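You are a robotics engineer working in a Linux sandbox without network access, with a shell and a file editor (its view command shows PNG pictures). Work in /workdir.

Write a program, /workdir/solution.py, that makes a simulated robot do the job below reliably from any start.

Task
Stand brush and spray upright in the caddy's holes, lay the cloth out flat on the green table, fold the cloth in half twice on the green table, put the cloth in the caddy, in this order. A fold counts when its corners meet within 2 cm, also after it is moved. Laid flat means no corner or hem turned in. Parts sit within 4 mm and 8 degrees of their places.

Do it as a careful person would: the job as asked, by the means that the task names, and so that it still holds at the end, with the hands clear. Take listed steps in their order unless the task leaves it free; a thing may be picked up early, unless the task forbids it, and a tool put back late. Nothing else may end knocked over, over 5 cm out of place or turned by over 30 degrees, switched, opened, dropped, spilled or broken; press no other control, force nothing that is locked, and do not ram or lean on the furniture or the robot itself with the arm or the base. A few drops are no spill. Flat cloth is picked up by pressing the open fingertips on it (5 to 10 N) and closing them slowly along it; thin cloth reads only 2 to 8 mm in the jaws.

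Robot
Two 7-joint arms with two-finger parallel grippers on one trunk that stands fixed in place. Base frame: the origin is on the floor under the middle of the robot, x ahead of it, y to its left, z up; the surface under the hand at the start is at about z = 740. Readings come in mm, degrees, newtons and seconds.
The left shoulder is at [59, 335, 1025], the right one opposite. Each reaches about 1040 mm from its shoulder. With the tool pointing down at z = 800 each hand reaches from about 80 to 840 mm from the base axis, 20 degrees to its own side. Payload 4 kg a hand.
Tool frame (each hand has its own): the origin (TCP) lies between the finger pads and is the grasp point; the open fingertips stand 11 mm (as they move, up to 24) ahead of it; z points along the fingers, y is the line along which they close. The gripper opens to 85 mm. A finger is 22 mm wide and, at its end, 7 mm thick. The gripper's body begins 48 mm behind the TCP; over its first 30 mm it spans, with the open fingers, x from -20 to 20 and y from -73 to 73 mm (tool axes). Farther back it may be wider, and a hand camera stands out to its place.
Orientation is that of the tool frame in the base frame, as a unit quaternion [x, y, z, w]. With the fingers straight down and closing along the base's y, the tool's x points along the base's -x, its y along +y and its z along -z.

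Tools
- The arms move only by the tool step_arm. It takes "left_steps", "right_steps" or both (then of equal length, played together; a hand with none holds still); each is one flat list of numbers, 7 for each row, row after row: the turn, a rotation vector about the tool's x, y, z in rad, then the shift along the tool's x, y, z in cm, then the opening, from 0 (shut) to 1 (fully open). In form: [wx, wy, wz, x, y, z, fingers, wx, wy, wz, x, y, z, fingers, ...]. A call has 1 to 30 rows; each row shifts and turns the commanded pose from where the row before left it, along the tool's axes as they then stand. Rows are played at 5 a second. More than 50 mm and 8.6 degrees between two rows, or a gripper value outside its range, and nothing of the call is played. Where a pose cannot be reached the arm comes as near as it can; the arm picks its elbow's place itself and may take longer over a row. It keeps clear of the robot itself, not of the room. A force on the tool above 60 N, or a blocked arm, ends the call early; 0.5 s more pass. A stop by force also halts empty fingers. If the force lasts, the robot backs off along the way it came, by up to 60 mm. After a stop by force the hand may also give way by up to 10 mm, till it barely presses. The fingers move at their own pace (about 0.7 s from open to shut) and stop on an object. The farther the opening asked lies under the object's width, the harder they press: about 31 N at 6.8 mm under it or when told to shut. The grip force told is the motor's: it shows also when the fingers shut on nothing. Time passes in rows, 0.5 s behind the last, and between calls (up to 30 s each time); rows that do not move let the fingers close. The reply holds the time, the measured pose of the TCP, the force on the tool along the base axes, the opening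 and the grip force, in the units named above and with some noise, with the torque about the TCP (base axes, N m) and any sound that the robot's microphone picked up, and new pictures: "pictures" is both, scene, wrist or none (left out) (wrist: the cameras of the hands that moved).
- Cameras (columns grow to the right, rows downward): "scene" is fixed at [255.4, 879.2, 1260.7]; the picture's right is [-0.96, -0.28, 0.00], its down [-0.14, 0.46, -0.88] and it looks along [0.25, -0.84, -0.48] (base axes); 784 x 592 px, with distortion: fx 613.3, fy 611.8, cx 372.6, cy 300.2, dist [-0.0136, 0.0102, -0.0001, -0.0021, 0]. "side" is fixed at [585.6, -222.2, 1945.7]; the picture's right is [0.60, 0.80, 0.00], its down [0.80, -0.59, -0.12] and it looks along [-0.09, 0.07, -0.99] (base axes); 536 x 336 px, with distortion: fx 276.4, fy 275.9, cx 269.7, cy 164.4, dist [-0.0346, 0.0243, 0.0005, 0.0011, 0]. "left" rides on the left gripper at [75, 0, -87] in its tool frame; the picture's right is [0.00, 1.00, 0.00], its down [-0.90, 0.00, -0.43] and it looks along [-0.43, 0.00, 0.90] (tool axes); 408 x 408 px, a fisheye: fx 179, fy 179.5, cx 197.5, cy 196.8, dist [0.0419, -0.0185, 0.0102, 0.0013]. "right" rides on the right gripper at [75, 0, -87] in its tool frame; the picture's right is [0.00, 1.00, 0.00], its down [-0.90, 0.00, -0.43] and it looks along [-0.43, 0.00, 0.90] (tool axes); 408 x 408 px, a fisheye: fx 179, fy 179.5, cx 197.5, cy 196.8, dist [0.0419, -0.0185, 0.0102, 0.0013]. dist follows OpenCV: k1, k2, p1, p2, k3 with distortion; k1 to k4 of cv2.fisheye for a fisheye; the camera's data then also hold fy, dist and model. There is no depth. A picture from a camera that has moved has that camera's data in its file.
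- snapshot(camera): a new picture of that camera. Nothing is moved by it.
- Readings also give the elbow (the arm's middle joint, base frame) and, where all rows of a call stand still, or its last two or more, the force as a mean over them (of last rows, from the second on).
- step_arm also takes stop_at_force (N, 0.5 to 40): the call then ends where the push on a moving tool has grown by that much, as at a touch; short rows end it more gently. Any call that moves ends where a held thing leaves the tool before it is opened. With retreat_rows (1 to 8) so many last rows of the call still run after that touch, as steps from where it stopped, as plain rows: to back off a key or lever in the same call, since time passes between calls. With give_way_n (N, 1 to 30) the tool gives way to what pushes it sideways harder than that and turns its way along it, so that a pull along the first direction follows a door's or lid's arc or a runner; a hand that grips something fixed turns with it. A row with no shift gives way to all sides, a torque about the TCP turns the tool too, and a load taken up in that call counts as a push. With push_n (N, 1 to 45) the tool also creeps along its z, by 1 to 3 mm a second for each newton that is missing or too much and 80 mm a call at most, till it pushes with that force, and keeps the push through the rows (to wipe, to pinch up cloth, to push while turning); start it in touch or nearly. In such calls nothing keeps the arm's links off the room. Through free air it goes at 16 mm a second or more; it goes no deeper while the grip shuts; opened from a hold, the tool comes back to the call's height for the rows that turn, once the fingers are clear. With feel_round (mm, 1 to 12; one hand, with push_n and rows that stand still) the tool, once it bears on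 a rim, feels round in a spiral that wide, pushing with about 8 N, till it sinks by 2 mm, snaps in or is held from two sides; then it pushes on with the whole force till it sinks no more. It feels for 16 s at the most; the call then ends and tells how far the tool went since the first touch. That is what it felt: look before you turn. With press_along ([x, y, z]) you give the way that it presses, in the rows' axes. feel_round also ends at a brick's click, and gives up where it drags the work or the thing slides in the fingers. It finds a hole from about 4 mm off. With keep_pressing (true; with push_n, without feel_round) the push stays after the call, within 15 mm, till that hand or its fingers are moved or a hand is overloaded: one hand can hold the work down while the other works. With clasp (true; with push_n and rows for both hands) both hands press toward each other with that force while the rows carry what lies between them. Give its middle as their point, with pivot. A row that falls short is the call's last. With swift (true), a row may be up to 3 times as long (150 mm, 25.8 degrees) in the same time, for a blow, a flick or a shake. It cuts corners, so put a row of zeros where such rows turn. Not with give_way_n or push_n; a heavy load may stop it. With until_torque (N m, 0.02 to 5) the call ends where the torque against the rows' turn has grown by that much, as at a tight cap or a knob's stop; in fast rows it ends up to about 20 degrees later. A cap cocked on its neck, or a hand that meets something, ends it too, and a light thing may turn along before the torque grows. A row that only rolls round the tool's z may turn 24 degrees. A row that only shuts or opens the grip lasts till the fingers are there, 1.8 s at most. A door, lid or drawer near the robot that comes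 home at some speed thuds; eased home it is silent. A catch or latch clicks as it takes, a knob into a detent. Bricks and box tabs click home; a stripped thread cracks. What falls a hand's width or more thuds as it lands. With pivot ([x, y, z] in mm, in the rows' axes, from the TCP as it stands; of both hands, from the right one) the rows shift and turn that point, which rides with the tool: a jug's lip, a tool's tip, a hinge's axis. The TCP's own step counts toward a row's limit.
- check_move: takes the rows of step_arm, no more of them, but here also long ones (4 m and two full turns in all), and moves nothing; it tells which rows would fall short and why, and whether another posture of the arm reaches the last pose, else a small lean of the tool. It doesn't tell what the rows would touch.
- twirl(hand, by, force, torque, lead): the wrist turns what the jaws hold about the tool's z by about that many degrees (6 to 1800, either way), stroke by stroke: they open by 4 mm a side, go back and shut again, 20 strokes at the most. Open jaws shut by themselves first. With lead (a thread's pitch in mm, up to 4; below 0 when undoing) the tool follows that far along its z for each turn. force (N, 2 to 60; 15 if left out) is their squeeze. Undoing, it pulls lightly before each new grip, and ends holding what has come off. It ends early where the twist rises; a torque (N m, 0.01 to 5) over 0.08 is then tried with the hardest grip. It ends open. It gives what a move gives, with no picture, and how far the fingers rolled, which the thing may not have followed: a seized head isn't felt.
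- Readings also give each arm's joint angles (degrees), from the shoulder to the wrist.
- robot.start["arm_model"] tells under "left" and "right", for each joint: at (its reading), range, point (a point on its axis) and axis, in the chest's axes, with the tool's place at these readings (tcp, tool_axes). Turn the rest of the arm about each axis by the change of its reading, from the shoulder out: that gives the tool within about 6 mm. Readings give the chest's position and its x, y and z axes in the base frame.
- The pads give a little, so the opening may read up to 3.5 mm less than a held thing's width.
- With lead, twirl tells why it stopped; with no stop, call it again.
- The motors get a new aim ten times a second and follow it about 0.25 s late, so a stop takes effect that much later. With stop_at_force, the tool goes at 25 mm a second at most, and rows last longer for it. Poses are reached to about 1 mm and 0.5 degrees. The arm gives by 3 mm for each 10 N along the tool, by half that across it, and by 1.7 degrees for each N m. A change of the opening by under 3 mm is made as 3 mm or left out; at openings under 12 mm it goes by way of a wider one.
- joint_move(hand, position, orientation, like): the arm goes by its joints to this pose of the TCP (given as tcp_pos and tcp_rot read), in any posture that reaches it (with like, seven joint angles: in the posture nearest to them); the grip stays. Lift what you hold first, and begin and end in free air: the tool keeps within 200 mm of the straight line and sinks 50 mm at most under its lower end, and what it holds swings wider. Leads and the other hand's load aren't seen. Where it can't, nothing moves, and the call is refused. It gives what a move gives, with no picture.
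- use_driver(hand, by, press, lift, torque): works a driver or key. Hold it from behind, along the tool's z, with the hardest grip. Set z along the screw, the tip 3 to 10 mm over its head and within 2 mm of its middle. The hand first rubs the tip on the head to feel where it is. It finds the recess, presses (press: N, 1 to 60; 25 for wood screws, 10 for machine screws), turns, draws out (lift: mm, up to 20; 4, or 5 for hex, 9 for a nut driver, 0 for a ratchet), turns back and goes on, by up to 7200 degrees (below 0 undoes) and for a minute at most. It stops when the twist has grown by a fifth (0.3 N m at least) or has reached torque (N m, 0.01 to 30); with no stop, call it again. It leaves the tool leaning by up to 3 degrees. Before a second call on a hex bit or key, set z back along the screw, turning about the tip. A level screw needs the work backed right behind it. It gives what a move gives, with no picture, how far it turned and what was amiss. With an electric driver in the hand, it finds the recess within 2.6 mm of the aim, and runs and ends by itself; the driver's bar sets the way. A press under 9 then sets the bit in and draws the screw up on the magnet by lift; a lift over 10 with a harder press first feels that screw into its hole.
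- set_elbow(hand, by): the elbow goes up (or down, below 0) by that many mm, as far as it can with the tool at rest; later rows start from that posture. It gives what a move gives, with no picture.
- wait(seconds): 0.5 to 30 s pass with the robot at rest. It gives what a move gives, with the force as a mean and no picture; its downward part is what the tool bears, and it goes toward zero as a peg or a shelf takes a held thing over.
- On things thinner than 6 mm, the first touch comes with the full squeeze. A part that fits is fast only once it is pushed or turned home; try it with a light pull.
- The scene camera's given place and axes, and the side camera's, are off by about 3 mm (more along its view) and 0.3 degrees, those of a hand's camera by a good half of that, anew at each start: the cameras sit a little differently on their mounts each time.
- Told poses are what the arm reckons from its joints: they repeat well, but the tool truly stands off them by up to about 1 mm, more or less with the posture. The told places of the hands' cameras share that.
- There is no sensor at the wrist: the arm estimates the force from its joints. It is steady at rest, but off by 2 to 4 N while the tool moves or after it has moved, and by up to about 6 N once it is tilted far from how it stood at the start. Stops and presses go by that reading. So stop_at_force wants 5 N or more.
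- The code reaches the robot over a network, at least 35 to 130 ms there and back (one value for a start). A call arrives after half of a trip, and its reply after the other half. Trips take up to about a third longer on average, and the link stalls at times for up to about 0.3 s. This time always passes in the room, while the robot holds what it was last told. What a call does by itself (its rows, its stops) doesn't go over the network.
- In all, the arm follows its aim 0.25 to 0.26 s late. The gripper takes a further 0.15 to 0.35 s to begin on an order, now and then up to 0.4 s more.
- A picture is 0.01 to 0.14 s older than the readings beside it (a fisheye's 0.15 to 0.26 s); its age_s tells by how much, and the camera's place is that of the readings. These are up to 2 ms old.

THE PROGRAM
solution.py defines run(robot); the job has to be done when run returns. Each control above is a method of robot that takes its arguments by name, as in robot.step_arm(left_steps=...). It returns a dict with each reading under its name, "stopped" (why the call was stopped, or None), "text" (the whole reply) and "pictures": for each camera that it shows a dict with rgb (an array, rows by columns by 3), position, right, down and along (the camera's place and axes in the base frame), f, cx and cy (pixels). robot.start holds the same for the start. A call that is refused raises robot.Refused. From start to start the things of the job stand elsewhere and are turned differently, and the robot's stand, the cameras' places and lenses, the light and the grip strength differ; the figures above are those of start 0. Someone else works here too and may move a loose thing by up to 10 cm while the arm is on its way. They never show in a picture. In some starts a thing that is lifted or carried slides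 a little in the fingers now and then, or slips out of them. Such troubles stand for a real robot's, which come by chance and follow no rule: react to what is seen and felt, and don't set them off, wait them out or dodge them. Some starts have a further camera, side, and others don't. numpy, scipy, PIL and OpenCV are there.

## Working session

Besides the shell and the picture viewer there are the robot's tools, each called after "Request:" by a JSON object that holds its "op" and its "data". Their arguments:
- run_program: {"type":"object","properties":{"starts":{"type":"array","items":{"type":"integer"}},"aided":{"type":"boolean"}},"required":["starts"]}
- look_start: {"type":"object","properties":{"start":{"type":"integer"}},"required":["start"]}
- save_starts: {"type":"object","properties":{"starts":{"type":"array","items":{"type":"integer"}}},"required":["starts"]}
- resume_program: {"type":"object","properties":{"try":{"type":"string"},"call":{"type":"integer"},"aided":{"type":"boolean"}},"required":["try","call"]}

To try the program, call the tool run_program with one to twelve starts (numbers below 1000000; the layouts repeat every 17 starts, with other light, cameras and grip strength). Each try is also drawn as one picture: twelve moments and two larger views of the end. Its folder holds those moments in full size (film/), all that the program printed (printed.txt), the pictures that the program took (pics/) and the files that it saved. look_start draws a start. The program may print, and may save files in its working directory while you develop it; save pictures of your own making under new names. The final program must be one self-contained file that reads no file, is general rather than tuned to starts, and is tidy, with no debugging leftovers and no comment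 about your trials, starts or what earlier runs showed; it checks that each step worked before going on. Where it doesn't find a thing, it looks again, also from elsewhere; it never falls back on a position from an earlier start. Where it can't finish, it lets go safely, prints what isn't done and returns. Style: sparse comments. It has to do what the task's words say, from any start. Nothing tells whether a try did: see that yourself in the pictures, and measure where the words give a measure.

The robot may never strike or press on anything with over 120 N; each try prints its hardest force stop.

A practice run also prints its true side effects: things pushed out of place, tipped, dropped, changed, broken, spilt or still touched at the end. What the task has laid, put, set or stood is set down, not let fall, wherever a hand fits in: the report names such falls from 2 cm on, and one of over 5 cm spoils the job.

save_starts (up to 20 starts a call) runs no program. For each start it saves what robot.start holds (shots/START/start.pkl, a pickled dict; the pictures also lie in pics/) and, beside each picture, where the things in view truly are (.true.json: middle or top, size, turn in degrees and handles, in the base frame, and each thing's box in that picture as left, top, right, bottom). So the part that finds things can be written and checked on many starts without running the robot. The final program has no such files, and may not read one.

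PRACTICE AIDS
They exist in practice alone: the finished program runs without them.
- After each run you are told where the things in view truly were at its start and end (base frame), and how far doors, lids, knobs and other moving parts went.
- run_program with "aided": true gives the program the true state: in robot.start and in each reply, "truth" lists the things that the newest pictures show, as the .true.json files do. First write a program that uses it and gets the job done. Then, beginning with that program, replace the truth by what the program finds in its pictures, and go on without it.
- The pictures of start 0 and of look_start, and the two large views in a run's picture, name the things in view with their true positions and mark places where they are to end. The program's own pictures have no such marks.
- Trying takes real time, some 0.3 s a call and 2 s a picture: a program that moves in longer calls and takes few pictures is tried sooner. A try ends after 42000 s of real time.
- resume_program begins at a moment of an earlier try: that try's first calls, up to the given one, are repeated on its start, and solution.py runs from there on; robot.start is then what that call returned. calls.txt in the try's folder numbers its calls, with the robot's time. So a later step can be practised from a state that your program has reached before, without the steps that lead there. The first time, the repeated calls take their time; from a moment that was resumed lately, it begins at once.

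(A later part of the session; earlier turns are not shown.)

```bash
cd /workdir; cat dev/motion.py dev/geom.py dev/shape.py
```

```text
SHOULDER = {"left": vec(59, 335), "right": vec(59, -335)}
OUT = {"left": 1, "right": -1}
INWARD = {"left": 270, "right": 90}
REST = {"rows": 2}


def pose_rot(a):
    lean = Rot.from_rotvec(np.radians([a[2], a[1], 0.0])).as_matrix()
    return rot(UP, a[0]) @ R_DOWN @ lean


def pose_angles(R, near):
    z = R.T @ -UP
    s = math.hypot(z[0], z[1])
    t = math.degrees(math.atan2(s, z[2])) / max(s, 1e-9)
    pitch, roll = -z[0] * t, z[1] * t
    flat = R @ pose_rot((0, pitch, roll)).T
    yaw = math.degrees(math.atan2(flat[1, 0], flat[0, 0]))
    return vec(near + (yaw - near + 180) % 360 - 180, pitch, roll)


def to(p=None, a=None, w=None):
    return {"p": p, "a": a, "w": w}


class Arms:
    def __init__(self, robot):
        self.robot = robot
        self.p, self.R, self.a, self.w = {}, {}, {h: vec(0, 0, 0) for h in HANDS}, {}
        self.read(robot.start)
        for h in HANDS:
            self.w[h] = min(85.0, self.width(h))
            az = self.azimuth(h, self.p[h])
            j7 = self.last[h + "_joint angles"][6] * (1 if h == "left" else -1)
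            self.a[h] = pose_angles(self.R[h], az + 180 - j7)

    @staticmethod
    def azimuth(h, p):
        d = p[:2] - SHOULDER[h]
        return math.degrees(math.atan2(d[1], d[0]))

    def read(self, r):
        self.last = r
        for h in HANDS:
            self.p[h] = vec(*r[h + "_tcp_pos"])
            self.R[h] = Rot.from_quat(r[h + "_tcp_rot"]).as_matrix()
            self.a[h] = pose_angles(self.R[h], self.a[h][0])
        return r

    def width(self, h):
        return self.last[h + "_width"]

    def force(self, h):
        return vec(*self.last[h + "_force"])

    def look(self, name):
        return Cam(self.robot.snapshot(camera=name)["pictures"][name])

    def move(self, *legs, speed=230.0, **opts):
        """Each leg is a dict of hand -> to(...), with optional 'rows' or 'speed'."""
        hands = [h for h in HANDS if any(h in leg for leg in legs)]
        at = {h: (self.p[h], self.a[h], self.w[h]) for h in hands}
        path = {h: [] for h in hands}
        for leg in legs:
            goal, n = {}, leg.get("rows", 1)
            for h in hands:
                t = leg.get(h, to())
                p = at[h][0] if t["p"] is None else np.array(t["p"], float)
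                a = at[h][1] if t["a"] is None else np.pad(np.ravel(t["a"]).astype(float), (0, 3))[:3]
                goal[h] = (p, a, at[h][2] if t["w"] is None else t["w"])
                n = max(n, math.ceil(norm(p - at[h][0]) / min(47.0, leg.get("speed", speed) / 5)),
                        math.ceil((norm(a[1:] - at[h][1][1:]) ** 2 * 1.2 + (a[0] - at[h][1][0]) ** 2) ** 0.5 / 7.6))
            for h in hands:
                for i in range(1, n + 1):
                    path[h].append(tuple(u + (v - u) * i / n for u, v in zip(at[h], goal[h])))
            at = goal
        total = len(path[hands[0]])
        size = math.ceil(total / math.ceil(total / 30))
        prev = {h: (self.p[h], self.R[h]) for h in hands}
        for k in range(0, total, size):
            steps = {}
            for h in hands:
                p0, R0 = prev[h]
                rows = []
                for p, a, w in path[h][k:k + size]:
                    R = pose_rot(a)
                    turn, shift = Rot.from_matrix(R0.T @ R).as_rotvec(), R0.T @ (p - p0) / 10
                    rows += [*turn, *shift, min(1.0, max(0.0, w / 85))]
                    p0, R0 = p, R
                prev[h] = (p0, R0)
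                steps[h + "_steps"] = [round(float(x), 5) for x in rows]
            r = self.robot.step_arm(**steps, **opts)
            for h in hands:
                _, self.a[h], self.w[h] = path[h][min(total, k + size) - 1]
            self.read(r)
            if r["stopped"]:
                break
        return r


TIP = 24.0


def P(xy, z):
    return vec(xy[0], xy[1], z)


def heading(d):
    return math.degrees(math.atan2(d[1], d[0]))


def toward(deg):
    return vec(math.cos(math.radians(deg)), math.sin(math.radians(deg)))


def wrap(deg):
    return (deg + 180) % 360 - 180


def perp(d):
    return vec(-d[1], d[0])


def other(h):
    return "right" if h == "left" else "left"


def leaned(yaw, lean):
    """Angles of a tool whose fingers point along the horizontal vector lean, by its length in degrees."""
    t = pose_rot((yaw, 0, 0)).T @ P(lean, 0)
    return vec(yaw, t[0], -t[1])


def in_reach(h, tip, a):
    z = pose_rot(a)[:, 2]
    d = tip - (310 + TIP) * z - P(SHOULDER[h], 1025)
    L = norm(d)
    if not 265 < L < 715:
        return False
    rise = math.asin(d[2] / L) - math.acos((L * L + 314 ** 2 - 421 ** 2) / (2 * L * 314))
    return P(unit(d[:2]) * math.cos(rise), math.sin(rise)) @ z > math.cos(math.radians(110))


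def tip_to(h, tip, yaw, w=None, lean=(0, 0)):
    """Fingertips to a point; the tool leans outward or inward as far as the reach asks for."""
    out = unit(tip[:2] - SHOULDER[h])
    ways = (leaned(yaw, vec(*lean) + out * deg) for deg in sorted(range(-24, 64, 3), key=abs))
    a = next((a for a in ways if in_reach(h, tip, a)), leaned(yaw, vec(*lean)))
    return to(tip - TIP * pose_rot(a)[:, 2], a, w)


def yaw_margin(h, xy, yaw):
    return 180 - abs(yaw - Arms.azimuth(h, xy) - 180)


def pick_yaw(h, xy, yaw, step=180, then=None, now=None, shun=()):
    """Of the equivalent yaws, one that keeps the camera off the shunned places and the wrist off its ends,
    also after a later (place, turn)."""
    def worth(y):
        m = yaw_margin(h, xy, y)
        if then is not None:
            m = min(m, yaw_margin(h, then[0], y + then[1]))
        blocked = any(norm(xy[:2] - toward(y) * 75 - p) < 60 for p in shun)
        return min(m, 30) - (0 if now is None else abs(y - now) / 20) + m / 100 - 25 * blocked
    return max((yaw % step + step * k for k in range(-360 // step, 720 // step)), key=worth)


def plan_grid(box, z, res):
    X, Y = np.meshgrid(np.arange(box[0], box[1], res), np.arange(box[2], box[3], res), indexing="ij")
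    return np.stack([X, Y, np.full(X.shape, z)], -1)


def plan_view(cam, box, z, res=1.0):
    uv = cam.project(plan_grid(box, z, res)).astype(np.float32)
    return cv2.remap(cam.rgb, uv[..., 0], uv[..., 1], cv2.INTER_LINEAR)


def blueness(f):
    s = f.sum(-1) + 30
    return np.minimum((f[..., 2] - f[..., 1]) / s, (f[..., 2] - f[..., 0]) / s - 0.04)


def disc(r):
    return cv2.getStructuringElement(cv2.MORPH_ELLIPSE, (2 * r + 1, 2 * r + 1))


def fit_line(q):
    m = q.mean(0)
    d = np.linalg.eigh(np.cov((q - m).T))[1][:, 1]
    return m, d * (1 if d @ (q[-1] - q[0]) >= 0 else -1)


def cross_lines(a, b):
    return a[0] + a[1] * np.linalg.solve(np.array([a[1], -b[1]]).T, b[0] - a[0])[0]


class Corner:
    def __init__(self, c, seen, i):
        n = len(c)
        self.i, self.sides, self.runs, lines = i, [], [], []
        for sg in (1, -1):
            q = c[(i + sg * np.arange(5, min(310, n // 2))) % n]
            k = 12
            while k + 4 <= len(q):
                m, d = fit_line(q[:k + 4])
                if np.abs((q[:k + 4] - m) @ perp(d)).max() > 1.3 + k / 60:
                    break
                k += 4
            lines.append(fit_line(q[:min(k, 45)]))
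            self.sides.append(lines[-1][1])
            self.runs.append(k + 5)
        self.angle = math.degrees(math.acos(np.clip(self.sides[0] @ self.sides[1], -1, 1)))
        self.tip, self.blunt = c[i], 8.0
        if 25 < self.angle < 150:
            x = cross_lines(*lines)
            self.blunt = float(np.linalg.norm(c[(i + np.arange(-8, 9)) % n] - x, axis=1).min())
            if self.blunt < 7:
                self.tip = x
        self.inward = unit(perp(self.sides[0]) - perp(self.sides[1]) + self.sides[0] + self.sides[1])
        self.seen = bool(seen[(i + np.arange(-25, 26)) % n].all())
        self.worth = (math.exp(-((self.angle - 89) / 16) ** 2) * min(1, min(self.runs) / 55) ** 1.5
                      * (0.7 + 0.3 * min(1, max(self.runs) / 80)) / (1 + (self.blunt / 5.5) ** 4) * self.seen)


class Shape:
    """The cloth's outline on the table's plane, with its corners."""

    def __init__(self, cam, box, z):
        self.origin = vec(box[0], box[2])
        self.image = cv2.GaussianBlur(plan_view(cam, box, z), (0, 0), 1.0)
        blue = blueness(self.image) > 0.048
        mask = cv2.morphologyEx(blue.astype(np.uint8), cv2.MORPH_CLOSE, disc(1))
        found = cv2.findContours(mask, cv2.RETR_EXTERNAL, cv2.CHAIN_APPROX_NONE)[0]
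        best = max(found, key=cv2.contourArea, default=None)
        self.area = 0.0 if best is None else cv2.contourArea(best)
        self.corners, self.whole = [], False
        if self.area < 600:
            self.area = 0.0
            return
        self.mask = cv2.drawContours(np.zeros_like(mask), [best], -1, 1, -1)
        c = best[:, 0, ::-1].astype(float)
        if np.sum(c[:, 0] * np.roll(c[:, 1], -1) - c[:, 1] * np.roll(c[:, 0], -1)) < 0:
            c = c[::-1]
        c = sum(np.roll(c, k, 0) for k in (-1, 0, 1)) / 3
        c = np.r_[c, c[:1]]
        s = np.r_[0, np.cumsum(np.linalg.norm(np.diff(c, axis=0), axis=1))]
        c = np.stack([np.interp(np.arange(0, s[-1]), s, c[:, k]) for k in (0, 1)], -1)
        light = self.image.sum(-1)
        hidden = (light < 0.3 * np.median(light[light > 90])) & (cv2.dilate(self.mask, disc(2)) == 0)
        hidden[[0, -1]] = hidden[:, [0, -1]] = True
        hidden = cv2.dilate(hidden.astype(np.uint8), disc(9))
        seen = hidden[tuple(np.round(c).astype(int).T)] == 0
        self.whole = bool(seen.all())
        self.c = c = c + self.origin
        self.centre = np.argwhere(self.mask).mean(0) + self.origin
        a, b = np.roll(c, -12, 0) - c, np.roll(c, 12, 0) - c
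        inner = np.degrees(np.arctan2(a[:, 0] * b[:, 1] - a[:, 1] * b[:, 0], (a * b).sum(1))) % 360
        least = np.min([np.roll(inner, k) for k in range(-9, 10)], 0)
        self.corners = [Corner(c, seen, i) for i in np.flatnonzero((inner == least) & (inner < 145))]

    def covers(self, pts):
        k = np.round(np.asarray(pts) - self.origin).astype(int).reshape(-1, 2)
        inside = ((k >= 0) & (k < self.mask.shape)).all(1)
        return np.where(inside, self.mask[tuple(np.clip(k, 0, np.array(self.mask.shape) - 1).T)], 0)

    def footing(self, xy, yaw, width):
        """The smaller share of a fingertip that would stand on cloth."""
        d = toward(yaw)
        along = np.arange(-10, 11, 2.0)[:, None] * d
        return min(self.covers(xy + along + perp(d) * s * (width / 2 + 3.5)).mean() for s in (1, -1))

    def rim(self, xy, inward):
        """Where a line through a point near the outline enters the cloth."""
        line = xy + np.arange(-20, 25, 0.5)[:, None] * inward
        return line[np.argmax(self.covers(line))]

    def beyond(self, earlier, around):
        """The area near a place that lies outside an earlier outline."""
        if not self.area:
            return math.inf
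        outside = np.argwhere(self.mask > cv2.dilate(earlier.mask, disc(11))) + self.origin
        return int((np.linalg.norm(outside - around, axis=1) < 190).sum())

    def box(self):
        """The corners of the smallest box round it, counterclockwise."""
        box = cv2.boxPoints(cv2.minAreaRect(self.c.astype(np.float32))).astype(float)
        return box[np.argsort([heading(p - box.mean(0)) for p in box])]

    def side(self, facing):
        """The two corners, counterclockwise, of the box's side that faces a way."""
        box = self.box()
        k = np.argmax([perp(unit(box[k - 1] - box[k])) @ toward(facing) for k in range(4)])
        return box[k - 1], box[k]

    def middle_lines(self):
        corners = self.quad()[0]
        middles = (corners + np.roll(corners, 1, 0)) / 2
        return [(middles[k], middles[k - 2]) for k in range(4)]

    def diagonals(self):
        """The ways out to the box's corners."""
        box = self.box()
        return [unit(unit(box[k] - box[k - 1]) + unit(box[k] - box[k - 3])) for k in range(4)]

    def quad(self):
        """The four outermost corners, counterclockwise, and how far the outline strays from their sides."""
        pts = []
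        for out in self.diagonals():
            p = self.c[np.argmax(self.c @ out)]
            near = self.c[np.linalg.norm(self.c - p, axis=1) < 22]
            boxed = sum(d * (near @ d).max() for d in (unit(out + perp(out)), unit(out - perp(out))))
            pts.append(next((q.tip for q in self.corners if norm(q.tip - p) < 8 and q.angle < 108 and q.blunt < 7), boxed))
        pts = np.array(pts)
        poly = pts.astype(np.float32)
        stray = max(abs(cv2.pointPolygonTest(poly, (float(x), float(y)), True)) for x, y in self.c[::3])
        return pts, stray

    def blunt_corners(self):
        """For each corner: the middle of its outermost part, the way out, and the length missing from a square tip."""
        found = []
        for out in self.diagonals():
            depth = self.c @ out
            across = self.c[depth > depth.max() - 12] @ perp(out)
            found.append((out * depth.max() + perp(out) * (across.max() + across.min()) / 2, out, np.ptp(across) / 2 - 14))
        return found

    def chords(self):
        """From rim to rim along the hems and through the middle: the end, the way out, the start. Each comes both ways."""
        corners, found = self.quad()[0], []
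        for k in (0, 1):
            a, b, c, d = np.roll(corners, k, 0)
            for t in (0.06, 0.5, 0.94):
                p, q = a + (d - a) * t, b + (c - b) * t
                line = p + np.arange(-40, norm(q - p) + 40)[:, None] * unit(q - p)
                line = line[self.covers(line) > 0]
                if len(line) > 1:
                    found += [(line[-1], unit(q - p), line[0]), (line[0], unit(p - q), line[-1])]
        return found
```

```bash
cd /workdir; cat dev/see.py dev/hang.py
```

```text
# ---------------------------------------------------------------- seeing the solid things

def ramp(x, lo, hi):
    return np.clip((x - lo) / (hi - lo), 0, 1)


def climb(worth, x, steps, rounds):
    """Coordinate search with steps that halve."""
    x, best = np.array(x, float), worth(x)
    for k in range(rounds):
        for _ in range(6):
            start = best
            for move in np.r_[np.diag(steps), -np.diag(steps)] / 2 ** k:
                value = worth(x + move)
                if value > best:
                    x, best = x + move, value
            if best == start:
                break
    return x, best


class Sight:
    """A picture sorted into colours."""

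    def __init__(self, cam, gripping=False):
        self.cam = cam
        f = cv2.GaussianBlur(cam.rgb, (0, 0), 0.7)
        s, r, b = tints(f)
        self.green = ramp(r, 0.02, 0.045) * ramp(b, 0, 0.025) * ramp(f[..., 0], 40, 85)
        self.white = ramp(r, 0.045, 0.025) * ramp(np.abs(r) + np.abs(b), 0.1, 0.06) * ramp(f[..., 0], 90, 130)
        teal = ramp(r, 0.08, 0.18) * ramp(r * s, 25, 45) * ramp(b, -0.05, -0.02) * ramp(b, 0.11, 0.08)
        black = ramp(f[..., 1], 105, 55) * ramp(r * s, 45, 30) * ramp(b * s, -15, -5)
        brown = ramp(r, 0, -0.04) * ramp(r, -0.2, -0.15) * ramp(b, 0.01, 0.03) * ramp(s, 420, 360)
        self.gain = {"white": self.white - self.green, "teal": teal - self.green - 0.3 * self.white,
                     "black": black - self.green - self.white, "brown": brown - self.green - self.white}
        self.bare = ramp(blueness(f), 0.06, 0.03)
        if cam.fish and not gripping:
            u, v = ((np.arange(n) - c) / cam.f[0] for n, c in zip((cam.w, cam.h), cam.c))
            fingers = ((v[:, None] > 0.09) & (np.abs(u) > 0.29)) | (v[:, None] > 0.5)
            for gain in self.gain.values():
                gain[fingers & (gain > 0)] = 0

    def plan(self, layer, box, z, res):
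        uv = self.cam.project(plan_grid(box, z, res)).astype(np.float32)
        return cv2.remap(layer, uv[..., 0], uv[..., 1], cv2.INTER_LINEAR)

    def spots(self, colour, z):
        """Where the patches of a colour would lie at a height, the largest first."""
        _, _, stats, centres = cv2.connectedComponentsWithStats((self.gain[colour] > 0.5).astype(np.uint8))
        order = [k for k in np.argsort(-stats[:, 4]) if k and stats[k, 4] > 8]
        return self.cam.on_plane(centres[order], z)[:, :2]

    def match(self, solids, fine=4):
        """The number of pixels that bear out these convex solids, and the number that they cover where no cloth is."""
        solids = sorted(solids, key=lambda s: -norm(s[0].mean(0) - self.cam.p))
        shapes = [self.cam.project(pts) for pts, _ in solids]
        lo = np.clip(np.concatenate(shapes).min(0), 0, (self.cam.w, self.cam.h)).astype(int)
        hi = np.clip(np.concatenate(shapes).max(0) + 2, 0, (self.cam.w, self.cam.h)).astype(int)
        if (hi <= lo).any():
            return 0.0, 0.0
        drawn = np.zeros((hi - lo)[::-1] * fine, np.uint8)
        for k, uv in enumerate(shapes, 1):
            corners = np.round(((uv - lo + 0.5) * fine - 0.5) * 16).astype(np.int32)
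            cv2.fillConvexPoly(drawn, cv2.convexHull(corners), k, shift=4)
        good = whole = 0.0
        for k, (_, colour) in enumerate(solids, 1):
            if colour:
                cover = cv2.resize((drawn == k).astype(np.uint8) * 255, tuple(map(int, hi - lo)), interpolation=cv2.INTER_AREA) / 255
                good += float((cover * self.gain[colour][lo[1]:hi[1], lo[0]:hi[0]]).sum())
                whole += float((cover * self.bare[lo[1]:hi[1], lo[0]:hi[0]]).sum())
        return good, whole


def borne_out(sights, solids):
    return sum(s.match(solids)[0] for s in sights)


def share_seen(sights, solids):
    return max(good / (whole + 1.0) for good, whole in (s.match(solids) for s in sights))


def find_table(sights):
    """Near, far, right and left edge of the green top."""
    box, res = (100, 1150, -750, 750), 4
    green = np.max([s.plan(s.green, box, TOP, res) for s in sights], 0) > 0.6
    green = cv2.morphologyEx(green.astype(np.uint8), cv2.MORPH_OPEN, disc(2))
    n, labels, stats, _ = cv2.connectedComponentsWithStats(green)
    if n < 2 or stats[1:, 4].max() * res ** 2 < 2 * SIDE ** 2:
        return None
    green = labels == 1 + np.argmax(stats[1:, 4])
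    xs, ys = (np.flatnonzero(n > 0.3 * n.max()) * res for n in (green.sum(1), green.sum(0)))
    return box[0] + int(xs[0]), box[0] + int(xs[-1]), box[2] + int(ys[0]), box[2] + int(ys[-1])


class Caddy:
    """A square tray with a block on one side, in which are the two holes."""
    HALF, WALL, FLOOR, BLOCK, REACH, APART = 107.5, 22.0, 4.0, 34.0, 132.5, 40.0

    def __init__(self, x, y, yaw):
        self.centre, self.yaw = vec(x, y), yaw

    def at(self, ahead, left):
        d = toward(self.yaw)
        return self.centre + d * ahead + perp(d) * left

    def hole(self, side):
        return self.at(self.REACH, side * self.APART)

    def room(self, xy):
        """How far a place lies outside the tray; below 0 within it."""
        d = toward(self.yaw)
        return max(abs((xy - self.centre) @ d), abs((xy - self.centre) @ perp(d))) - self.HALF

    def solids(self):
        boxes = ((-self.HALF, self.HALF, self.HALF, self.WALL), (self.HALF, self.HALF + 50, 75, self.BLOCK))
        return [(np.array([P(self.at(a, b), TOP + z) for a in np.linspace(a0, a1, 4) for b in np.linspace(-w, w, 4) for z in (0, top)]),
                 "white") for a0, a1, w, top in boxes]

    def refit(self, sight):
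        x, _ = climb(lambda x: sight.match(Caddy(*x).solids(), 2)[0], (*self.centre, self.yaw), (6, 6, 3), 4)
        return Caddy(*x)

    @staticmethod
    def find(sight, box):
        white = ndimage.binary_fill_holes(sight.plan(sight.white, box, TOP + 20, 3) > 0.5)
        white = cv2.morphologyEx(white.astype(np.uint8), cv2.MORPH_OPEN, disc(6))
        guesses = []
        for c in cv2.findContours(white, cv2.RETR_EXTERNAL, cv2.CHAIN_APPROX_SIMPLE)[0]:
            if cv2.contourArea(c) * 9 > 15000:
                xy, _, yaw = cv2.minAreaRect((c[:, 0, ::-1] * 3 + vec(box[0], box[2])).astype(np.float32))
                guesses += [Caddy(*(xy - 25 * toward(a)), wrap(a)).refit(sight) for a in yaw + 90 * np.arange(4)]
        best = max(guesses, key=lambda c: share_seen([sight], c.solids()), default=None)
        return best if best and share_seen([sight], best.solids()) > 0.7 else None


def find_hole(cam, near, radii):
    """Middle, radius and clearness of the round dark hole near a place on the caddy's block."""
    res, span = 0.5, max(radii) + 11
    box = (near[0] - span, near[0] + span, near[1] - span, near[1] + span)
    light = cv2.GaussianBlur(np.log(plan_view(cam, box, TOP + Caddy.BLOCK, res).sum(-1) + 30), (0, 0), 1.0)
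    best = None
    for radius in radii:
        n = int(radius / res) + 5
        out = np.hypot(*np.mgrid[-n:n + 1, -n:n + 1]) * res - radius
        inner, outer = np.exp(-(out + 1) ** 2), np.exp(-(out - 1) ** 2)
        edge = cv2.matchTemplate(light, (outer / outer.sum() - inner / inner.sum()).astype(np.float32), cv2.TM_CCORR)
        edge = cv2.resize(edge, None, fx=5, fy=5, interpolation=cv2.INTER_CUBIC)
        k = np.array(np.unravel_index(edge.argmax(), edge.shape))
        if best is None or edge.max() > best[2]:
            best = (near - span + ((k - 2) / 5 + n) * res, radius, float(edge.max()))
    return best


class Item:
    """A round thing, as sections (from, radius, to, radius, colour) along its axis."""

    def __init__(self, name, bore, grip, heel, mark, sections):
        self.name, self.bore, self.grip, self.heel, self.mark, self.sections = name, bore, grip, heel, mark, sections
        self.radius, self.length = sections[0][1], sections[-1][2]

    def solids(self, foot, axis=UP, sunk=0):
        u = unit(np.cross(axis, vec(0.3, 0.5, 0.4)))
        turn = np.linspace(0, 2 * math.pi, 20, endpoint=False)[:, None]
        ring = np.cos(turn) * u + np.sin(turn) * np.cross(axis, u)
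        return [(np.r_[foot + axis * max(a, sunk) + ring * ra, foot + axis * b + ring * rb], colour)
                for a, ra, b, rb, colour in self.sections]

    def pose(self, x):
        """Foot and axis: (x, y) stands for upright, (x, y, heading) for lying with its middle there."""
        if len(x) == 2:
            return P(x, TOP), UP
        axis = P(toward(x[2]), 0)
        return P(x, TOP + self.radius) - axis * self.length / 2, axis

    def refit(self, sights, x):
        return climb(lambda x: borne_out(sights, self.solids(*self.pose(x))), x, (4, 4, 10)[:len(x)], 5)

    def foot_seen(self, cam, guess):
        """Where the foot is, from the edge of the lower end against a lighter ground."""
        red = cv2.GaussianBlur(cam.rgb[..., 0].copy(), (0, 0), 0.6)
        spread = math.acos(self.radius / norm((cam.p - guess)[:2]))
        turn = math.radians(heading(cam.p - guess)) + spread * np.r_[np.linspace(-1, 1, 25), [-1, 1] * 5]
        out = np.stack([np.cos(turn), np.sin(turn), 0 * turn], -1)
        rim = out * self.radius + np.r_[np.full(25, self.heel), np.linspace(5, 28, 10)][:, None] * UP

        def edge(xy):
            uv = cam.project(P(xy, guess[2]) + np.array([rim + out, rim - out]))
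            outside, inside = ndimage.map_coordinates(red, [uv[..., 1], uv[..., 0]], order=1)
            return (outside - inside).mean()
        start = max((guess[:2] + (x, y) for x in range(-9, 10) for y in range(-9, 10)), key=edge)
        return P(climb(edge, start, (0.5, 0.5), 3)[0], guess[2])

    def slip_seen(self, sight, foot, hinge):
        """How far a held thing has slid down, and tilted about the fingers' line, from where its foot should be."""
        def share(x):
            axis = rot(hinge, x[1]) @ UP
            return share_seen([sight], self.solids(foot + UP * self.grip - axis * (self.grip + x[0]), axis))
        return climb(share, (0, 0), (6, 4), 4)

    def find(self, sights, within):
        colour, height = self.mark
        upright = [xy for s in sights for xy in [p for p in s.spots(colour, TOP + height) if within(p)][:3]]
        lying = [(*(xy - toward(a) * (height - self.length / 2)), a) for s in sights
                 for xy in [p for p in s.spots(colour, TOP + self.radius) if within(p)][:3] for a in range(0, 360, 20)]
        fits = [self.refit(sights, max(guesses, key=lambda x: borne_out(sights, self.solids(*self.pose(x)))))
                for guesses in (upright, lying) if guesses]
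        x = max((fit for fit in fits if within(fit[0][:2])), key=lambda fit: fit[1], default=[None])[0]
        return x if x is not None and share_seen(sights, self.solids(*self.pose(x))) > 0.45 else None


BRUSH = Item("brush", bore=13.0, grip=80.0, heel=0.0, mark=("brown", 103),
             sections=[(0, 12, 70, 12, "black"), (70, 12, 82, 12, None), (82, 11, 105, 16, "brown"), (105, 16, 115, 9, "brown")])
SPRAY = Item("spray", bore=17.0, grip=67.0, heel=4.0, mark=("teal", 42),
             sections=[(0, 17, 76, 17, "teal"), (76, 17, 83, 11, "teal"), (83, 11, 112, 11, "white")])


def hanging_tips(cam, top):
    """The lowest tips of the cloth that hangs from top, on the upright plane through top that faces the camera."""
    side = perp(unit((top - cam.p)[:2]))
    S, Z = np.meshgrid(np.arange(-140.0, 140), np.arange(top[2] - 40, TOP - 40, -1))
    pts = np.concatenate([top[:2] + S[..., None] * side, Z[..., None]], -1)
    uv = cam.project(pts).astype(np.float32)
    f = cv2.GaussianBlur(cv2.remap(cam.rgb, uv[..., 0], uv[..., 1], cv2.INTER_LINEAR), (0, 0), 1.2)
    r, g, b = np.moveaxis(f, -1, 0)
    blue = (blueness(f) > 0.055) & (g - r > 0.4 * (b - r)) & (b > 45)
    labels, n = ndimage.label(cv2.morphologyEx(blue.astype(np.uint8), cv2.MORPH_OPEN, disc(1)))
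    sizes = np.bincount(labels.ravel())[1:]
    if not n or sizes.max() < 500:
        return []
    mask = labels == 1 + np.argmax(sizes)
    pale = ((b - r) / (r + g + b + 30) > 0.06) & (b > g) & (b > 70)
    mask = ndimage.binary_dilation(mask, np.array([[0, 0, 0], [0, 1, 0], [1, 1, 1]]), 45, pale)
    depth = np.where(mask.any(0), len(mask) - 1 - np.argmax(mask[::-1], 0), -1)
    tips = {}
    for c in np.argsort(-depth, kind="stable"):
        near = np.arange(max(0, c - 20), min(len(depth), c + 21))
        if depth[c] >= max(depth[near].max(), depth.max() - 45) and all(abs(c - k) > 20 for k in tips):
            tips[c] = pts[depth[c], int(near[depth[near] >= depth[c] - 3].mean())]
    SHOW.append((f, mask, [(c, depth[c]) for c in tips]))  #D
    return list(tips.values())


def lowest_tip(views, top):
    """The lowest tip that two views, each a camera's place and the tips it sees, agree on."""
    (p, ps), (q, qs) = views
    found = []
    for u in (tip - p for tip in ps):
        for v in (tip - q for tip in qs):
            s, t = np.linalg.lstsq(np.array([u[:2], -v[:2]]).T, (q - p)[:2], rcond=None)[0]
            tip, higher = sorted((p + s * u, q + t * v), key=lambda x: x[2])
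            if higher[2] - tip[2] < 45 and norm((tip - top)[:2]) < 130 and tip[2] > TOP + 60:
                found.append((higher[2] + 0.5 * (higher[2] - tip[2]) + 0.1 * norm((tip - top)[:2]), tip))
    return min(found, key=lambda x: x[0], default=[0, None])[1]
```

```bash
cd /workdir; cat dev/hands.py dev/items.py dev/xz.py dev/x13.py; cat b3.py
```

```text
# ---------------------------------------------------------------- what all steps share

class Trouble(Exception):
    pass


class Bench(Arms):
    """The robot at its table."""
    caddy = None

    def tip(self, h):
        return self.p[h] + TIP * self.R[h][:, 2]

    def holds(self, h):
        return self.w[h] == 0 and self.width(h) > 0.5

    def on_table(self, xy, margin=0):
        return self.near + margin < xy[0] < self.far - margin and self.right + margin < xy[1] < self.left - margin

    def park(self, h):
        at = vec(400, self.mid + OUT[h] * 330, TOP + 300)
        return to(at, vec(pick_yaw(h, at, 180 + OUT[h] * 60, now=self.a[h][0]), 0, 0))

    def camera_over(self, h, xy, height, yaw):
        return tip_to(h, P(xy + toward(yaw) * 75, TOP + height - 87 - TIP), yaw, 85)

    def rise(self, hands, height):
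        low = {h: to(P(self.p[h], TOP + height)) for h in hands if self.p[h][2] < TOP + height - 10}
        return [low] if low else []

    def raise_elbows(self):
        for h in HANDS:
            if abs(self.last[h + "_joint angles"][2]) > 15:
                self.read(self.robot.set_elbow(hand=h, by=200))

    def untangle(self, h):
        """Bring an empty arm whose wrist has flipped or whose elbow has sunk back to its plain posture."""
        joints = self.last[h + "_joint angles"]
        if joints[5] < 0 or abs(joints[2]) > 50:
            self.move(*self.rise([h], 110), {h: self.park(h)})
            try:
                reply = self.robot.joint_move(hand=h, position=self.p[h].tolist(), like=[5 * OUT[h], 10, 0, 100, 0, 70, -90],
                                              orientation=Rot.from_matrix(pose_rot((INWARD[h], 0, 0))).as_quat().tolist())
            except self.robot.Refused:
                return
            self.a[h] = vec(INWARD[h], 0, 0)
            self.read(reply)

    def look_around(self, turn=0):
        """Pictures of the whole table, from other places at each turn."""
        x, y = ((530, 0), (620, 60), (440, -50))[turn % 3]
        self.move(*self.rise(HANDS, 220), {"left": self.camera_over("left", vec(x - 30, y + 200), 470, 270),
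                                           "right": self.camera_over("right", vec(x, y - 320), 470, 90)}, REST)
        self.sights = [Sight(self.look(name)) for name in ("right", "left", "scene")]

    def find_caddy(self, sights, again=False):
        """Finds the caddy anew, or with again only where it seems moved; gives the picture that shows it."""
        for sight in sights:
            if again and share_seen([sight], self.caddy.solids()) > 0.85:
                return sight
            caddy = self.caddy and self.caddy.refit(sight)
            if not caddy or share_seen([sight], caddy.solids()) < 0.8:
                caddy = Caddy.find(sight, (self.near, self.far, self.right, self.left))
            if caddy:
                self.caddy, self.mid = caddy, max(0, caddy.centre[1] + Caddy.HALF + 215)
                return sight

    def find_fixtures(self):
        for turn in range(3):
            self.look_around(turn)
            edges = find_table(self.sights[:2])
            if edges:
                self.near, self.far, self.right, self.left = edges
                sight = self.find_caddy(self.sights[:2])
                if sight:
                    break
        else:
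            raise Trouble("the table or the caddy is not to be seen")
        bores = {side: find_hole(sight.cam, self.caddy.hole(side), np.arange(11, 20, 0.5))[1] for side in (1, -1)}
        narrow = min(bores, key=bores.get)
        self.side = {BRUSH: narrow, SPRAY: -narrow}
        log("table", edges, "caddy", self.caddy.centre, self.caddy.yaw, bores, "true", T(self.robot, "green table")["top"], T(self.robot, "caddy")["centre"])  #D


# ---------------------------------------------------------------- brush and spray

CARRY = 48.0


def gap_to_line(p, a, b):
    return norm(a + (b - a) * np.clip((p - a) @ (b - a) / (norm(b - a) ** 2 + 1e-9), 0, 1) - p)


class ItemWork(Bench):
    def locate(self, item):
        for turn in range(4):
            x = item.find(self.sights, self.on_table) if self.sights else None
            if x is not None:
                return x
            self.look_around(turn)
        raise Trouble(f"the {item.name} is not to be seen")

    def neighbours(self, item):
        return [x[:2] for k, x in self.places.items() if k is not item]

    def setting_yaw(self, h, item):
        yaw = self.caddy.yaw + 90 * self.side[item]
        return pick_yaw(h, self.caddy.hole(self.side[item]), yaw, 360)

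    def stance(self, h, item, xy):
        """Yaw and lean for taking an upright thing from above, clear of its neighbour."""
        def worth(a):
            d = toward(a[0])
            room = min([max(abs((n - xy) @ d) - 20 - a[1], abs((n - xy) @ perp(d)) - 65) for n in self.neighbours(item)] + [45])
            return room - a[1] - abs(a[0] - self.setting_yaw(h, item)) / 20
        ways = [vec(yaw, lean, 0) for yaw in range(0, 360, 10) for lean in range(0, 41, 8) if yaw_margin(h, xy, yaw) > 25
                and all(in_reach(h, P(xy, TOP + z), (yaw, lean, 0)) for z in (50, 145))]
        if not ways:
            raise Trouble(f"the {item.name} is out of reach")
        return max(ways, key=worth)

    def close_look(self, h, item, x, pose):
        """Hover over a thing till it is seen where it was expected; pose gives the hand's angles for a place."""
        for _ in range(4):
            a = pose(x)
            self.move(*self.rise([h], 170), {h: to(P(x, TOP + 170), a, 85)}, REST)
            self.sights = [Sight(self.look(h))]
            seen = item.find(self.sights, self.on_table)
            log("   hover", item.name, x, "->", seen, "true", true_item(self.robot, item))  #D
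            if seen is None or len(seen) != len(x):
                return None
            x, moved = seen, norm(seen[:2] - x[:2])
            if moved < 15:
                return x

    def take(self, h, item, xy):
        """Grip an upright thing; gives where its foot is in the tool's frame, as the camera sees it."""
        xy = self.close_look(h, item, xy, lambda xy: self.stance(h, item, xy))
        if xy is None:
            return None
        a, wide = self.a[h].round(), 2 * item.radius + 28
        self.move({h: to(P(xy, TOP + 150), a, wide)})
        stopped = self.move({h: to(P(xy, TOP + item.grip), a)}, stop_at_force=9)["stopped"]
        sight = Sight(self.look(h), gripping=True)
        seen = item.foot_seen(sight.cam, P(xy, TOP))[:2]
        log("   at grip", xy, "->", seen, share_seen([sight], item.solids(P(seen, TOP))), "true", true_item(self.robot, item))  #D
        if not stopped and norm(seen - xy) < 7 and share_seen([sight], item.solids(P(seen, TOP))) > 0.5:
            self.move({h: to(w=2 * item.radius + 4)}, {h: to(w=2 * item.radius - 9), "rows": 2})
            if self.grips(h, item):
                sight = Sight(self.look(h), gripping=True)
                seen = item.foot_seen(sight.cam, P(self.p[h], TOP))
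                log("   gripped", self.p[h], "->", seen, "true", true_item(self.robot, item))  #D
                self.seating = item.slip_seen(sight, seen, self.R[h][:, 1])[0]
                return self.R[h].T @ (seen - self.p[h])
        self.move({h: to(w=wide)}, {"rows": 2}, *self.rise([h], 170))

    def grips(self, h, item):
        return self.w[h] < 2 * item.radius and -5 < self.width(h) - 2 * item.radius < 10

    def carry(self, h, item, xy, a):
        """Take the held thing to a place, low over the table and round its neighbour."""
        here, z = self.p[h][:2], TOP + CARRY + item.grip
        routes = [[xy]] + [[n + toward(k) * 100, xy] for n in self.neighbours(item) for k in range(0, 360, 20)]

        def cost(route):
            legs = list(zip([here] + route, route))
            room = min([gap_to_line(n, *leg) for n in self.neighbours(item) for leg in legs] + [66])
            return sum(norm(q - p) for p, q in legs) - 20 * room + 500 * (not self.on_table(route[0], 20))
        route = min(routes, key=cost)
        turns = [self.a[h] + (a - self.a[h]) * (k + 1) / len(route) for k in range(len(route))]
        self.move({h: to(P(here, z))}, *[{h: to(P(p, z), turn)} for p, turn in zip(route, turns)], REST, speed=150)
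        return self.grips(h, item)

    def has_slipped(self, h, item, foot, sight):
        seating, share = item.slip_seen(sight, self.p[h] + self.R[h] @ foot, self.R[h][:, 1])
        log("   slip", seating - self.seating, share, true_item(self.robot, item))  #D
        return share < 0.45 or (np.abs(seating - self.seating) > (11, 9)).any()

    def sight_hole(self, h, item, foot):
        """Carry the thing beside its hole and find the hole from straight above."""
        lean, side = round(self.a[h][1]), self.side[item]
        for _ in range(4):
            hole, yaw = self.caddy.hole(side), self.setting_yaw(h, item)
            if not self.carry(h, item, hole + toward(yaw) * 56, vec(yaw, lean, 0)):
                return None
            sight = Sight(self.look(h), gripping=True)
            if self.has_slipped(h, item, foot, sight):
                return None
            if not self.find_caddy([sight]):
                self.find_caddy([Sight(self.look(name)) for name in (other(h), "scene")])
            elif norm(self.caddy.hole(side) - hole) < 12:
                xy, _, clearness = find_hole(sight.cam, self.caddy.hole(side), item.bore + np.arange(-0.75, 0.8, 0.25))
                log("   hole", hole, "->", xy, float(_), clearness, "true", vec(*T(self.robot, "caddy")["centre"][:2]) + vec(107.5, 40 * self.side[item]), true_item(self.robot, item))  #D
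                if clearness > 0.2:
                    return xy
        return None

    def seat(self, h, item, hole, foot):
        """Lower the thing into the hole; where it lands on the rim, lift it and try beside."""
        floor, d = TOP + Caddy.FLOOR, toward(self.a[h][0])

        def shift(xy, z):
            return {h: to(P(xy, z) - self.R[h] @ foot)}

        def now():
            return self.p[h] + self.R[h] @ foot
        self.move(shift(hole, TOP + CARRY), REST, speed=120)
        beside = sorted(((1.5 * i, 1.7 * (j + i % 2 / 2)) for i in range(-3, 4) for j in range(-2, 2)),
                        key=lambda p: math.hypot(p[0], 1.3 * p[1]))
        aim = hole
        for ahead, left in beside[1:16]:
            self.move(shift(aim, floor - 3), stop_at_force=6)
            log("   seat height", now()[2] - floor, "at", now()[:2] - hole)  #D
            if now()[2] < floor + 22 or not self.grips(h, item):
                break
            self.move(shift(hole + d * ahead + perp(d) * left, now()[2] + 4))
            aim = now()
        return now()[2] < floor + 22 and self.grips(h, item)

    def set_down(self, h, item, foot, a):
        """Stand the held thing on a free part of the table and let it go."""
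        def shift(z):
            return {h: to(P(spot, TOP + z) - pose_rot(a) @ foot, a)}
        spots = [vec(x, self.mid + y) for x in (640, 690) for y in (-60, -130, 10)]
        spot = max(spots, key=lambda p: min([norm(p - n) for n in self.neighbours(item)] + [150]))
        self.move(*self.rise([h], 240), {other(h): to(vec(300, OUT[other(h)] * 420, TOP + 360))})
        self.move(shift(160), shift(55), speed=150)
        if self.grips(h, item):
            self.move(shift(-8), stop_at_force=6)
        clear = self.p[h] - self.R[h][:, 2] * 60
        self.move({h: to(w=85)}, {"rows": 3}, {h: to(clear)}, {h: to(P(clear, TOP + 230))}, speed=150)

    def stand_up(self, h, item, x):
        """Take a lying thing across its middle, turn it upright and stand it on the table."""
        def pose(x):
            return vec(pick_yaw(h, x[:2], x[2] + 180, 360), -20, 0)
        x = self.close_look(h, item, x, pose)
        if x is None:
            return
        a, (foot, axis) = pose(x), item.pose(x)
        tip = P(foot + axis * 62, TOP + 7)
        self.move({h: to(tip + UP * 30 - TIP * pose_rot(a)[:, 2], a, 2 * item.radius + 26)})
        self.move({h: to(tip - TIP * pose_rot(a)[:, 2], a)}, stop_at_force=9)
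        self.move({h: to(w=2 * item.radius - 9)}, {"rows": 3})
        if self.grips(h, item):
            self.set_down(h, item, self.R[h].T @ (foot - self.p[h]), vec(205, 70, 0))

    def in_hole(self, item, sights):
        solids = item.solids(P(self.caddy.hole(self.side[item]), TOP + Caddy.FLOOR), sunk=Caddy.BLOCK - Caddy.FLOOR)
        log("   in hole?", item.name, share_seen(sights, solids), true_item(self.robot, item))  #D
        return share_seen(sights, solids) > 0.28

    def stand_in_hole(self, item, h="right"):
        for _ in range(6):
            x = self.places[item] = self.locate(item)
            note(self, item.name)  #D
            if len(x) == 3:
                self.stand_up(h, item, x)
            else:
                foot = self.take(h, item, x)
                hole = None if foot is None else self.sight_hole(h, item, foot)
                if hole is not None and self.seat(h, item, hole, foot):
                    self.move({h: to(w=2 * item.radius + 16)}, {"rows": 2}, *self.rise([h], 180), {h: to(w=85)}, REST, speed=150)
                    sights = [Sight(self.look(h))]
                    self.find_caddy(sights)
                    if self.in_hole(item, sights):
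                        self.places[item] = hole
                        return
                elif self.grips(h, item):
                    self.set_down(h, item, foot, self.a[h].copy())
            self.sights = []
        raise Trouble(f"the {item.name} does not stand in its hole")


class Z(Job):
    tiles = ()

    def setup(self, edges, caddy):
        self.near, self.far, self.right, self.left = edges
        self.caddy = Caddy(*caddy, 0)
        self.mid = max(0, self.caddy.centre[1] + 107.5 + 215)

    def tc(self):
        return np.array(self.robot.cloth["own_corners"], float)

    def peep(self, tag, h, point, zoom=3):
        cam = self.look(h)
        u, v = cam.project(point)
        im = cv2.resize(cv2.getRectSubPix(cam.rgb, (int(420 / zoom), int(336 / zoom)), (float(u), float(v))), (420, 336), interpolation=cv2.INTER_CUBIC)
        cv2.putText(im, tag, (2, 12), 0, 0.45, (255, 0, 0), 1)
        self.tiles += (np.clip(im, 0, 255).astype(np.uint8),)
        t = list(self.tiles) + [np.zeros_like(self.tiles[0])] * (-len(self.tiles) % 3)
        cv2.imwrite("tiles.png", np.vstack([np.hstack(t[k:k + 3]) for k in range(0, len(t), 3)])[..., ::-1])


def peek(job, tag, cam="scene"):
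    job.peep(tag, cam, job.tip("left") + (0, 0, -20 * (cam == "scene")), {"scene": 2, "left": 1.4, "right": 1.4}[cam])
    c = job.tc()
    log("   peek", tag, "gap %.0f" % max(norm(a - b) for a in c for b in c), c.astype(int).tolist(), "top", job.robot.cloth["top_z"], "tip", job.tip("left"))


def run(robot):
    robot = Spy(robot)
    j = Z(robot)
    j.setup((188, 880, -486, 400), (345, -330))
    s = j.survey(vec(370, 0), 3)
    j.stage(s)
    j.quarter(s)
    j.put_down()
    s = j.survey(vec(430, j.left - 200), 6)
    note(j, "packet", s)
    if j.stage(s) != 33:
        return
    at = j.stow(s)
    j.put_down()
    s = j.survey(at, 10)
    j.stage(s)
    note(j, "end", s)
import sys,re,glob
for f in sorted(glob.glob(f'/workdir/runs/{sys.argv[1]}_start*/log.txt'),key=lambda f:int(f.split('start')[1].split('/')[0])):
    k=f.split('start')[1].split('/')[0]
    if len(sys.argv)>2 and k not in sys.argv[2:]: continue
    out=[]; on=False
    for l in open(f):
        l=l.strip()
        if l.startswith('stage?'):
            on=True
            m=re.match(r'stage\? area (\S+) stray (\S+) skew (\S+) whole (\S+) \[(.*)\] gaps \[(.*)\] open (\S+)',l)
            a=float(m.group(1)); g=[round(float(x)) for x in m.group(6).split()]
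            out.append('\n A%.2f'%a+('' if a<0.2 else ' st%.0f'%float(m.group(2)))+(' sk%.0f'%float(m.group(3)) if float(m.group(3))>18 and a>0.9 else '')+(' %s'%[round(float(x)) for x in m.group(5).split()] if 0.23<a<0.6 else '')+(' gaps%s'%(g if g[-1]<90 else g[:2]) if g[1]<45 and a>0.2 else '')+('' if m.group(4)=='True' else ' NOTWHOLE'))
        elif not on: continue
        elif l.startswith('slack'):
            a,b=re.findall(r'\[(.*?)\]',l); a=a.replace(',','').split(); b=[int(x) for x in b.split(',')]
            out.append(','.join(a[:3])+'|'+','.join(a[3:])+(' B%d'%max(b) if max(b)>5 else ''))
        elif l.startswith('=='):
            p=l.split(); out.append(f"{p[1]}{p[2]}" + (f"#{p[3][5:]}" if p[2] not in('hang','hung','wipe') else ''))
        elif l.startswith('#'):
            m=re.search(r'j\[[^\]]*\] ([a-zA-Z].*)$',l)
            if "'like'" in l: out.append('JM')
            if m:
                t=m.group(1)
                if 'stops so far' in t[:14] or 'goes on pressing' in t or 'keeps pressing' in t: continue
                out.append('' if 'changed by as much' in t else '!'+l.split()[0]+('LOST' if 'left the tool' in t else ' '+re.sub(r'approached as far as the arm can|hand out of reach|\(1 is at[^)]*\)','',t)[:80]))
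        elif l.startswith(('area','grips','closeup','span','peek h')): pass
        elif l.startswith('tip'): out.append('' if '[' in l else 'NOTIP')
        elif l.startswith('pinched'): out.append('w'+'/'.join(l.split()[1:]))
        elif l.startswith('peek'):
            import numpy as np, json
            c=np.array(json.loads(re.search(r'\[\[.*\]\]',l).group(0))); g=sorted(round(float(np.linalg.norm(c[i]-c[j]))) for i in range(4) for j in range(i))
            out.append('<%s %d>'%(''.join(re.match(r'peek (\D+)',l).group(1).split())[:5],g[-1]))
        elif l.startswith('taut'): out.append('t%.0f'%float(l.split()[1]))
        else: out.append(l.replace('stroke ','')[:90])
    print('##',k,' '.join(x for x in out if x).replace(' \n','\n'))
```

```bash
cd /workdir; ls runs | tail -8; ls runs/043_start76 runs/043_start76/pics; cat runs/043_start76/log.txt | cut -c1-220; cat dev/offline.py
```

```text
037_start87
037_start88
038_start76
039_start76
040_start76
041_start76
042_start76
043_start76
runs/043_start76:
01_overhang.png
02_packet.png
calls.txt
film
film.png
log.txt
pics
printed.txt
solution.py
tiles.png

runs/043_start76/pics:
136_right.json
136_right.png
138_left.json
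138_left.png
139_right.json
139_right.png
141_left.json
141_left.png
149_left.json
149_left.png
154_left.json
154_left.png
157_left.json
157_left.png
160_left.json
160_left.png
162_left.json
162_left.png
164_left.json
164_left.png
166_left.json
166_left.png
167_right.json
167_right.png
  #1 t=232.7  | l [294.9, -0.9, 1072.7] F[-0.9, -0.6, -0.4] w85.1 g0.0 j[75, 13, 26, 87, -6, 81, -48] | r [399.9, -330.3, 1040.1] F[0.2, 0.4, 0.5] w26.4 g0.0 j[-20, 6, -22, 101, 2, 73, 117]
   stage? area 0.496 stray 5.0 skew 3.3 whole True [154.5 156.7 315.4 319.2] gaps [  7.   8. 309. 313. 317. 321.] open 0.50
  #4 t=236.9  | l [364.1, 113.2, 870.8] F[-1.2, 0.0, 0.3] w50.4 g0.1 j[44, 23, 11, 115, -6, 43, 61] | r [399.9, -330.3, 1040.1] F[1.0, 0.3, 0.6] w26.4 g0.0 j[-20, 6, -22, 101, 2, 73, 117]
  #6 t=238.2  | l [363.0, 111.9, 785.7] F[1.0, -1.0, -0.2] w50.4 g0.1 j[42, 33, 8, 120, -9, 27, 63]
  #7 t=239.1  | l [362.2, 112.2, 768.0] F[1.4, -0.6, -1.2] w50.4 g0.1 j[40, 36, 7, 120, -10, 24, 63]
  #8 t=240.1  | l [362.3, 112.4, 762.9] F[0.1, -0.7, 1.5] w50.4 g0.5 j[40, 37, 6, 121, -10, 23, 64]
  #9 t=243.7 {'push_n': 6} | l [430.0, 380.0, 762.5] F[-0.4, -0.8, 7.9] w50.9 g1.6 j[-10, 37, -2, 120, 2, 23, 96]
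  #10 t=244.7  | l [429.6, 380.4, 810.2] F[0.0, -1.6, -0.7] w50.4 g0.1 j[-10, 30, -3, 119, 3, 31, 96]
  #11 t=248.3  | l [355.1, 280.0, 982.9] F[0.0, -1.0, 0.2] w85.1 g0.0 j[16, 3, 7, 116, 0, 61, -9] | r [399.8, -330.3, 1040.1] F[0.4, 0.2, -1.0] w26.4 g0.1 j[-20, 6, -22, 101, 2, 73, 118]
== 01 overhang call=12 t=248.3 real=95 true [[351, 429, 738], [352, 116, 743], [352, 108, 741], [356, 424, 737]] top 751.0 open 0.5
     area 0.538 whole True [[353.3 109. ] a94 r[157, 309] b2.2 w0.87] [[507.5 107.4] a88 r[309, 153] b1.2 w1.00] [[507.8 420.9] a88 r[157, 309] b3.4 w0.87] [[352.8 424.9] a86 r[309, 157] b2.0 w0.96]
  #13 t=252.8  | l [398.3, 402.4, 898.4] F[0.7, -0.7, -0.3] w71.2 g0.1 j[-30, 38, 17, 105, -41, 82, 70] | r [339.5, -469.6, 1058.7] F[0.6, 0.6, -0.5] w62.1 g0.0 j[-30, 1, -3, 103, 0, 75, 20]
  #14 t=256.9  | l [425.5, 415.3, 738.0] F[-0.6, -0.3, -2.6] w61.1 g0.0 j[-46, 81, 2, 77, -43, 95, 76] | r [300.1, -559.1, 1071.1] F[1.4, 1.6, -1.1] w83.2 g0.0 j[-37, 3, 8, 99, -1, 78, -45]
  #15 t=258.5  | l [424.5, 429.7, 749.4] F[0.3, -0.7, -1.9] w11.5 g0.0 j[-46, 80, 3, 76, -43, 98, 76]
   peek scooped gap 321 [[352, 429, 739], [352, 116, 743], [352, 108, 741], [356, 424, 738]] top 751.00 tip [424.6 406.2 744.4]
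  #17 t=265.1  | l [424.5, 429.5, 749.4] F[0.1, -0.7, -1.8] w2.4 g20.3 j[-46, 80, 3, 76, -43, 98, 76]
   pinched 2.4:20
   depth 19.64
  #18 t=269.3  | l [423.8, 147.6, 800.4] F[-0.1, 0.1, -1.0] w2.4 g20.4 j[47, 37, 25, 111, -16, 38, -13]
   peek over gap 60 [[351, 137, 794], [352, 116, 743], [352, 108, 741], [355, 141, 790]] top 798.00 tip [423.8 149.7 776.5]
  #20 t=270.4  | l [424.7, 131.5, 781.1] F[-0.4, -1.4, 1.4] w2.9 g20.9 j[54, 43, 28, 106, -13, 42, -21]
   peek low gap 34 [[353, 115, 774], [352, 115, 743], [351, 107, 741], [358, 121, 771]] top 778.00 tip [424.7 136.5 757.6]
  #22 t=272.4  | l [424.0, 116.4, 771.7] F[-0.8, -1.7, 0.5] w2.4 g20.6 j[71, 69, 39, 78, -1, 77, -41]
   peek down gap 15 [[353, 107, 754], [353, 117, 743], [352, 109, 741], [357, 114, 754]] top 769.00 tip [424.1 134.8 756.2]
  #24 t=274.8  | l [423.5, 74.5, 806.7] F[0.3, 0.0, -0.9] w15.7 g0.1 j[72, 68, 39, 69, -1, 87, -41]
   peek free gap 11 [[350, 106, 742], [352, 117, 743], [351, 109, 741], [354, 114, 746]] top 762.00 tip [423.6  92.9 791.2]
  #26 t=277.9  | l [355.6, 201.2, 1072.3] F[0.4, -0.5, 0.6] w85.1 g0.0 j[67, 1, 46, 101, -1, 78, -22] | r [399.9, -329.8, 1039.5] F[-0.2, 1.2, -0.5] w83.2 g0.0 j[-12, 6, -13, 102, 1, 72, -62]
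== 02 packet call=28 t=277.9 real=277 true [[350, 106, 742], [352, 117, 743], [351, 109, 741], [354, 114, 746]] top 762.0 open 0.26
     area 0.270 whole True [[351.7 105.8] a92 r[153, 157] b3.2 w0.85] [[506.  108.8] a92 r[153, 149] b1.9 w0.94] [[508.2 262. ] a88 r[157, 153] b2.9 w0.92] [[347.7 263.5] a83 r[157, 157] b4.2 w0.64]
   stage? area 0.245 stray 3.4 skew 0.4 whole True [153.2 154.3 157.7 160.5] gaps [ 3.  5.  8.  8. 10. 11.] open 0.26
import json,glob,sys,os,pickle
for f in ('base','motion','geom','shape','see'): exec(open(f'/workdir/dev/{f}.py').read())
np.set_printoptions(precision=1, suppress=True, linewidth=200)
def loadcam(png):
    d=json.load(open(png[:-4]+'.json')); d['rgb']=cv2.imread(png)[...,::-1]; return Cam(d)
def truth(s):
    T={}
    for f in glob.glob(f'/workdir/shots/{s}/pics/*.true.json'):
        for t in json.load(open(f))['things']:
            if 'centre' in t or t['name']!='caddy': T[t['name']]=t
    return T
def pic_of(d,call):
    snaps=[int(l.split()[0]) for l in open(d+'/calls.txt') if l.strip().endswith('snapshot')]
    pics=[p for p in sorted(glob.glob(d+'/pics/*.png'),key=lambda p:int(os.path.basename(p).split('_')[0])) if not os.path.basename(p).startswith('000')]
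    return pics[snaps.index(call)]
import re
def surveys(d,tags='first|end\\d|relay-?1|wipe|halve|quarter|stow'):
    """(number, tag, cam, box, true corners, open) of each survey in a run folder"""
    L=open(d+'/log.txt').read()
    e=[int(x) for x in re.search(r'table \((.*?)\)',L).group(1).split(',')]
    snaps=[int(l.split()[0]) for l in open(d+'/calls.txt') if l.strip().endswith('snapshot')]
    pics=[p for p in sorted(glob.glob(d+'/pics/*.png'),key=lambda p:int(os.path.basename(p).split('_')[0])) if not os.path.basename(p).startswith('000')]
    for m in re.finditer(r'== (\d+) (%s) call=(\d+) .*true (\[.*\]\]) top (\S+) open (\S+)'%tags,L):
        k=max(i for i,x in enumerate(snaps) if x<=int(m.group(3)))
        yield m.group(1),m.group(2),pics[k-1],(e[0]-40,e[1],e[2],e[3]+40),np.array(eval(m.group(4)),float),float(m.group(6))
```

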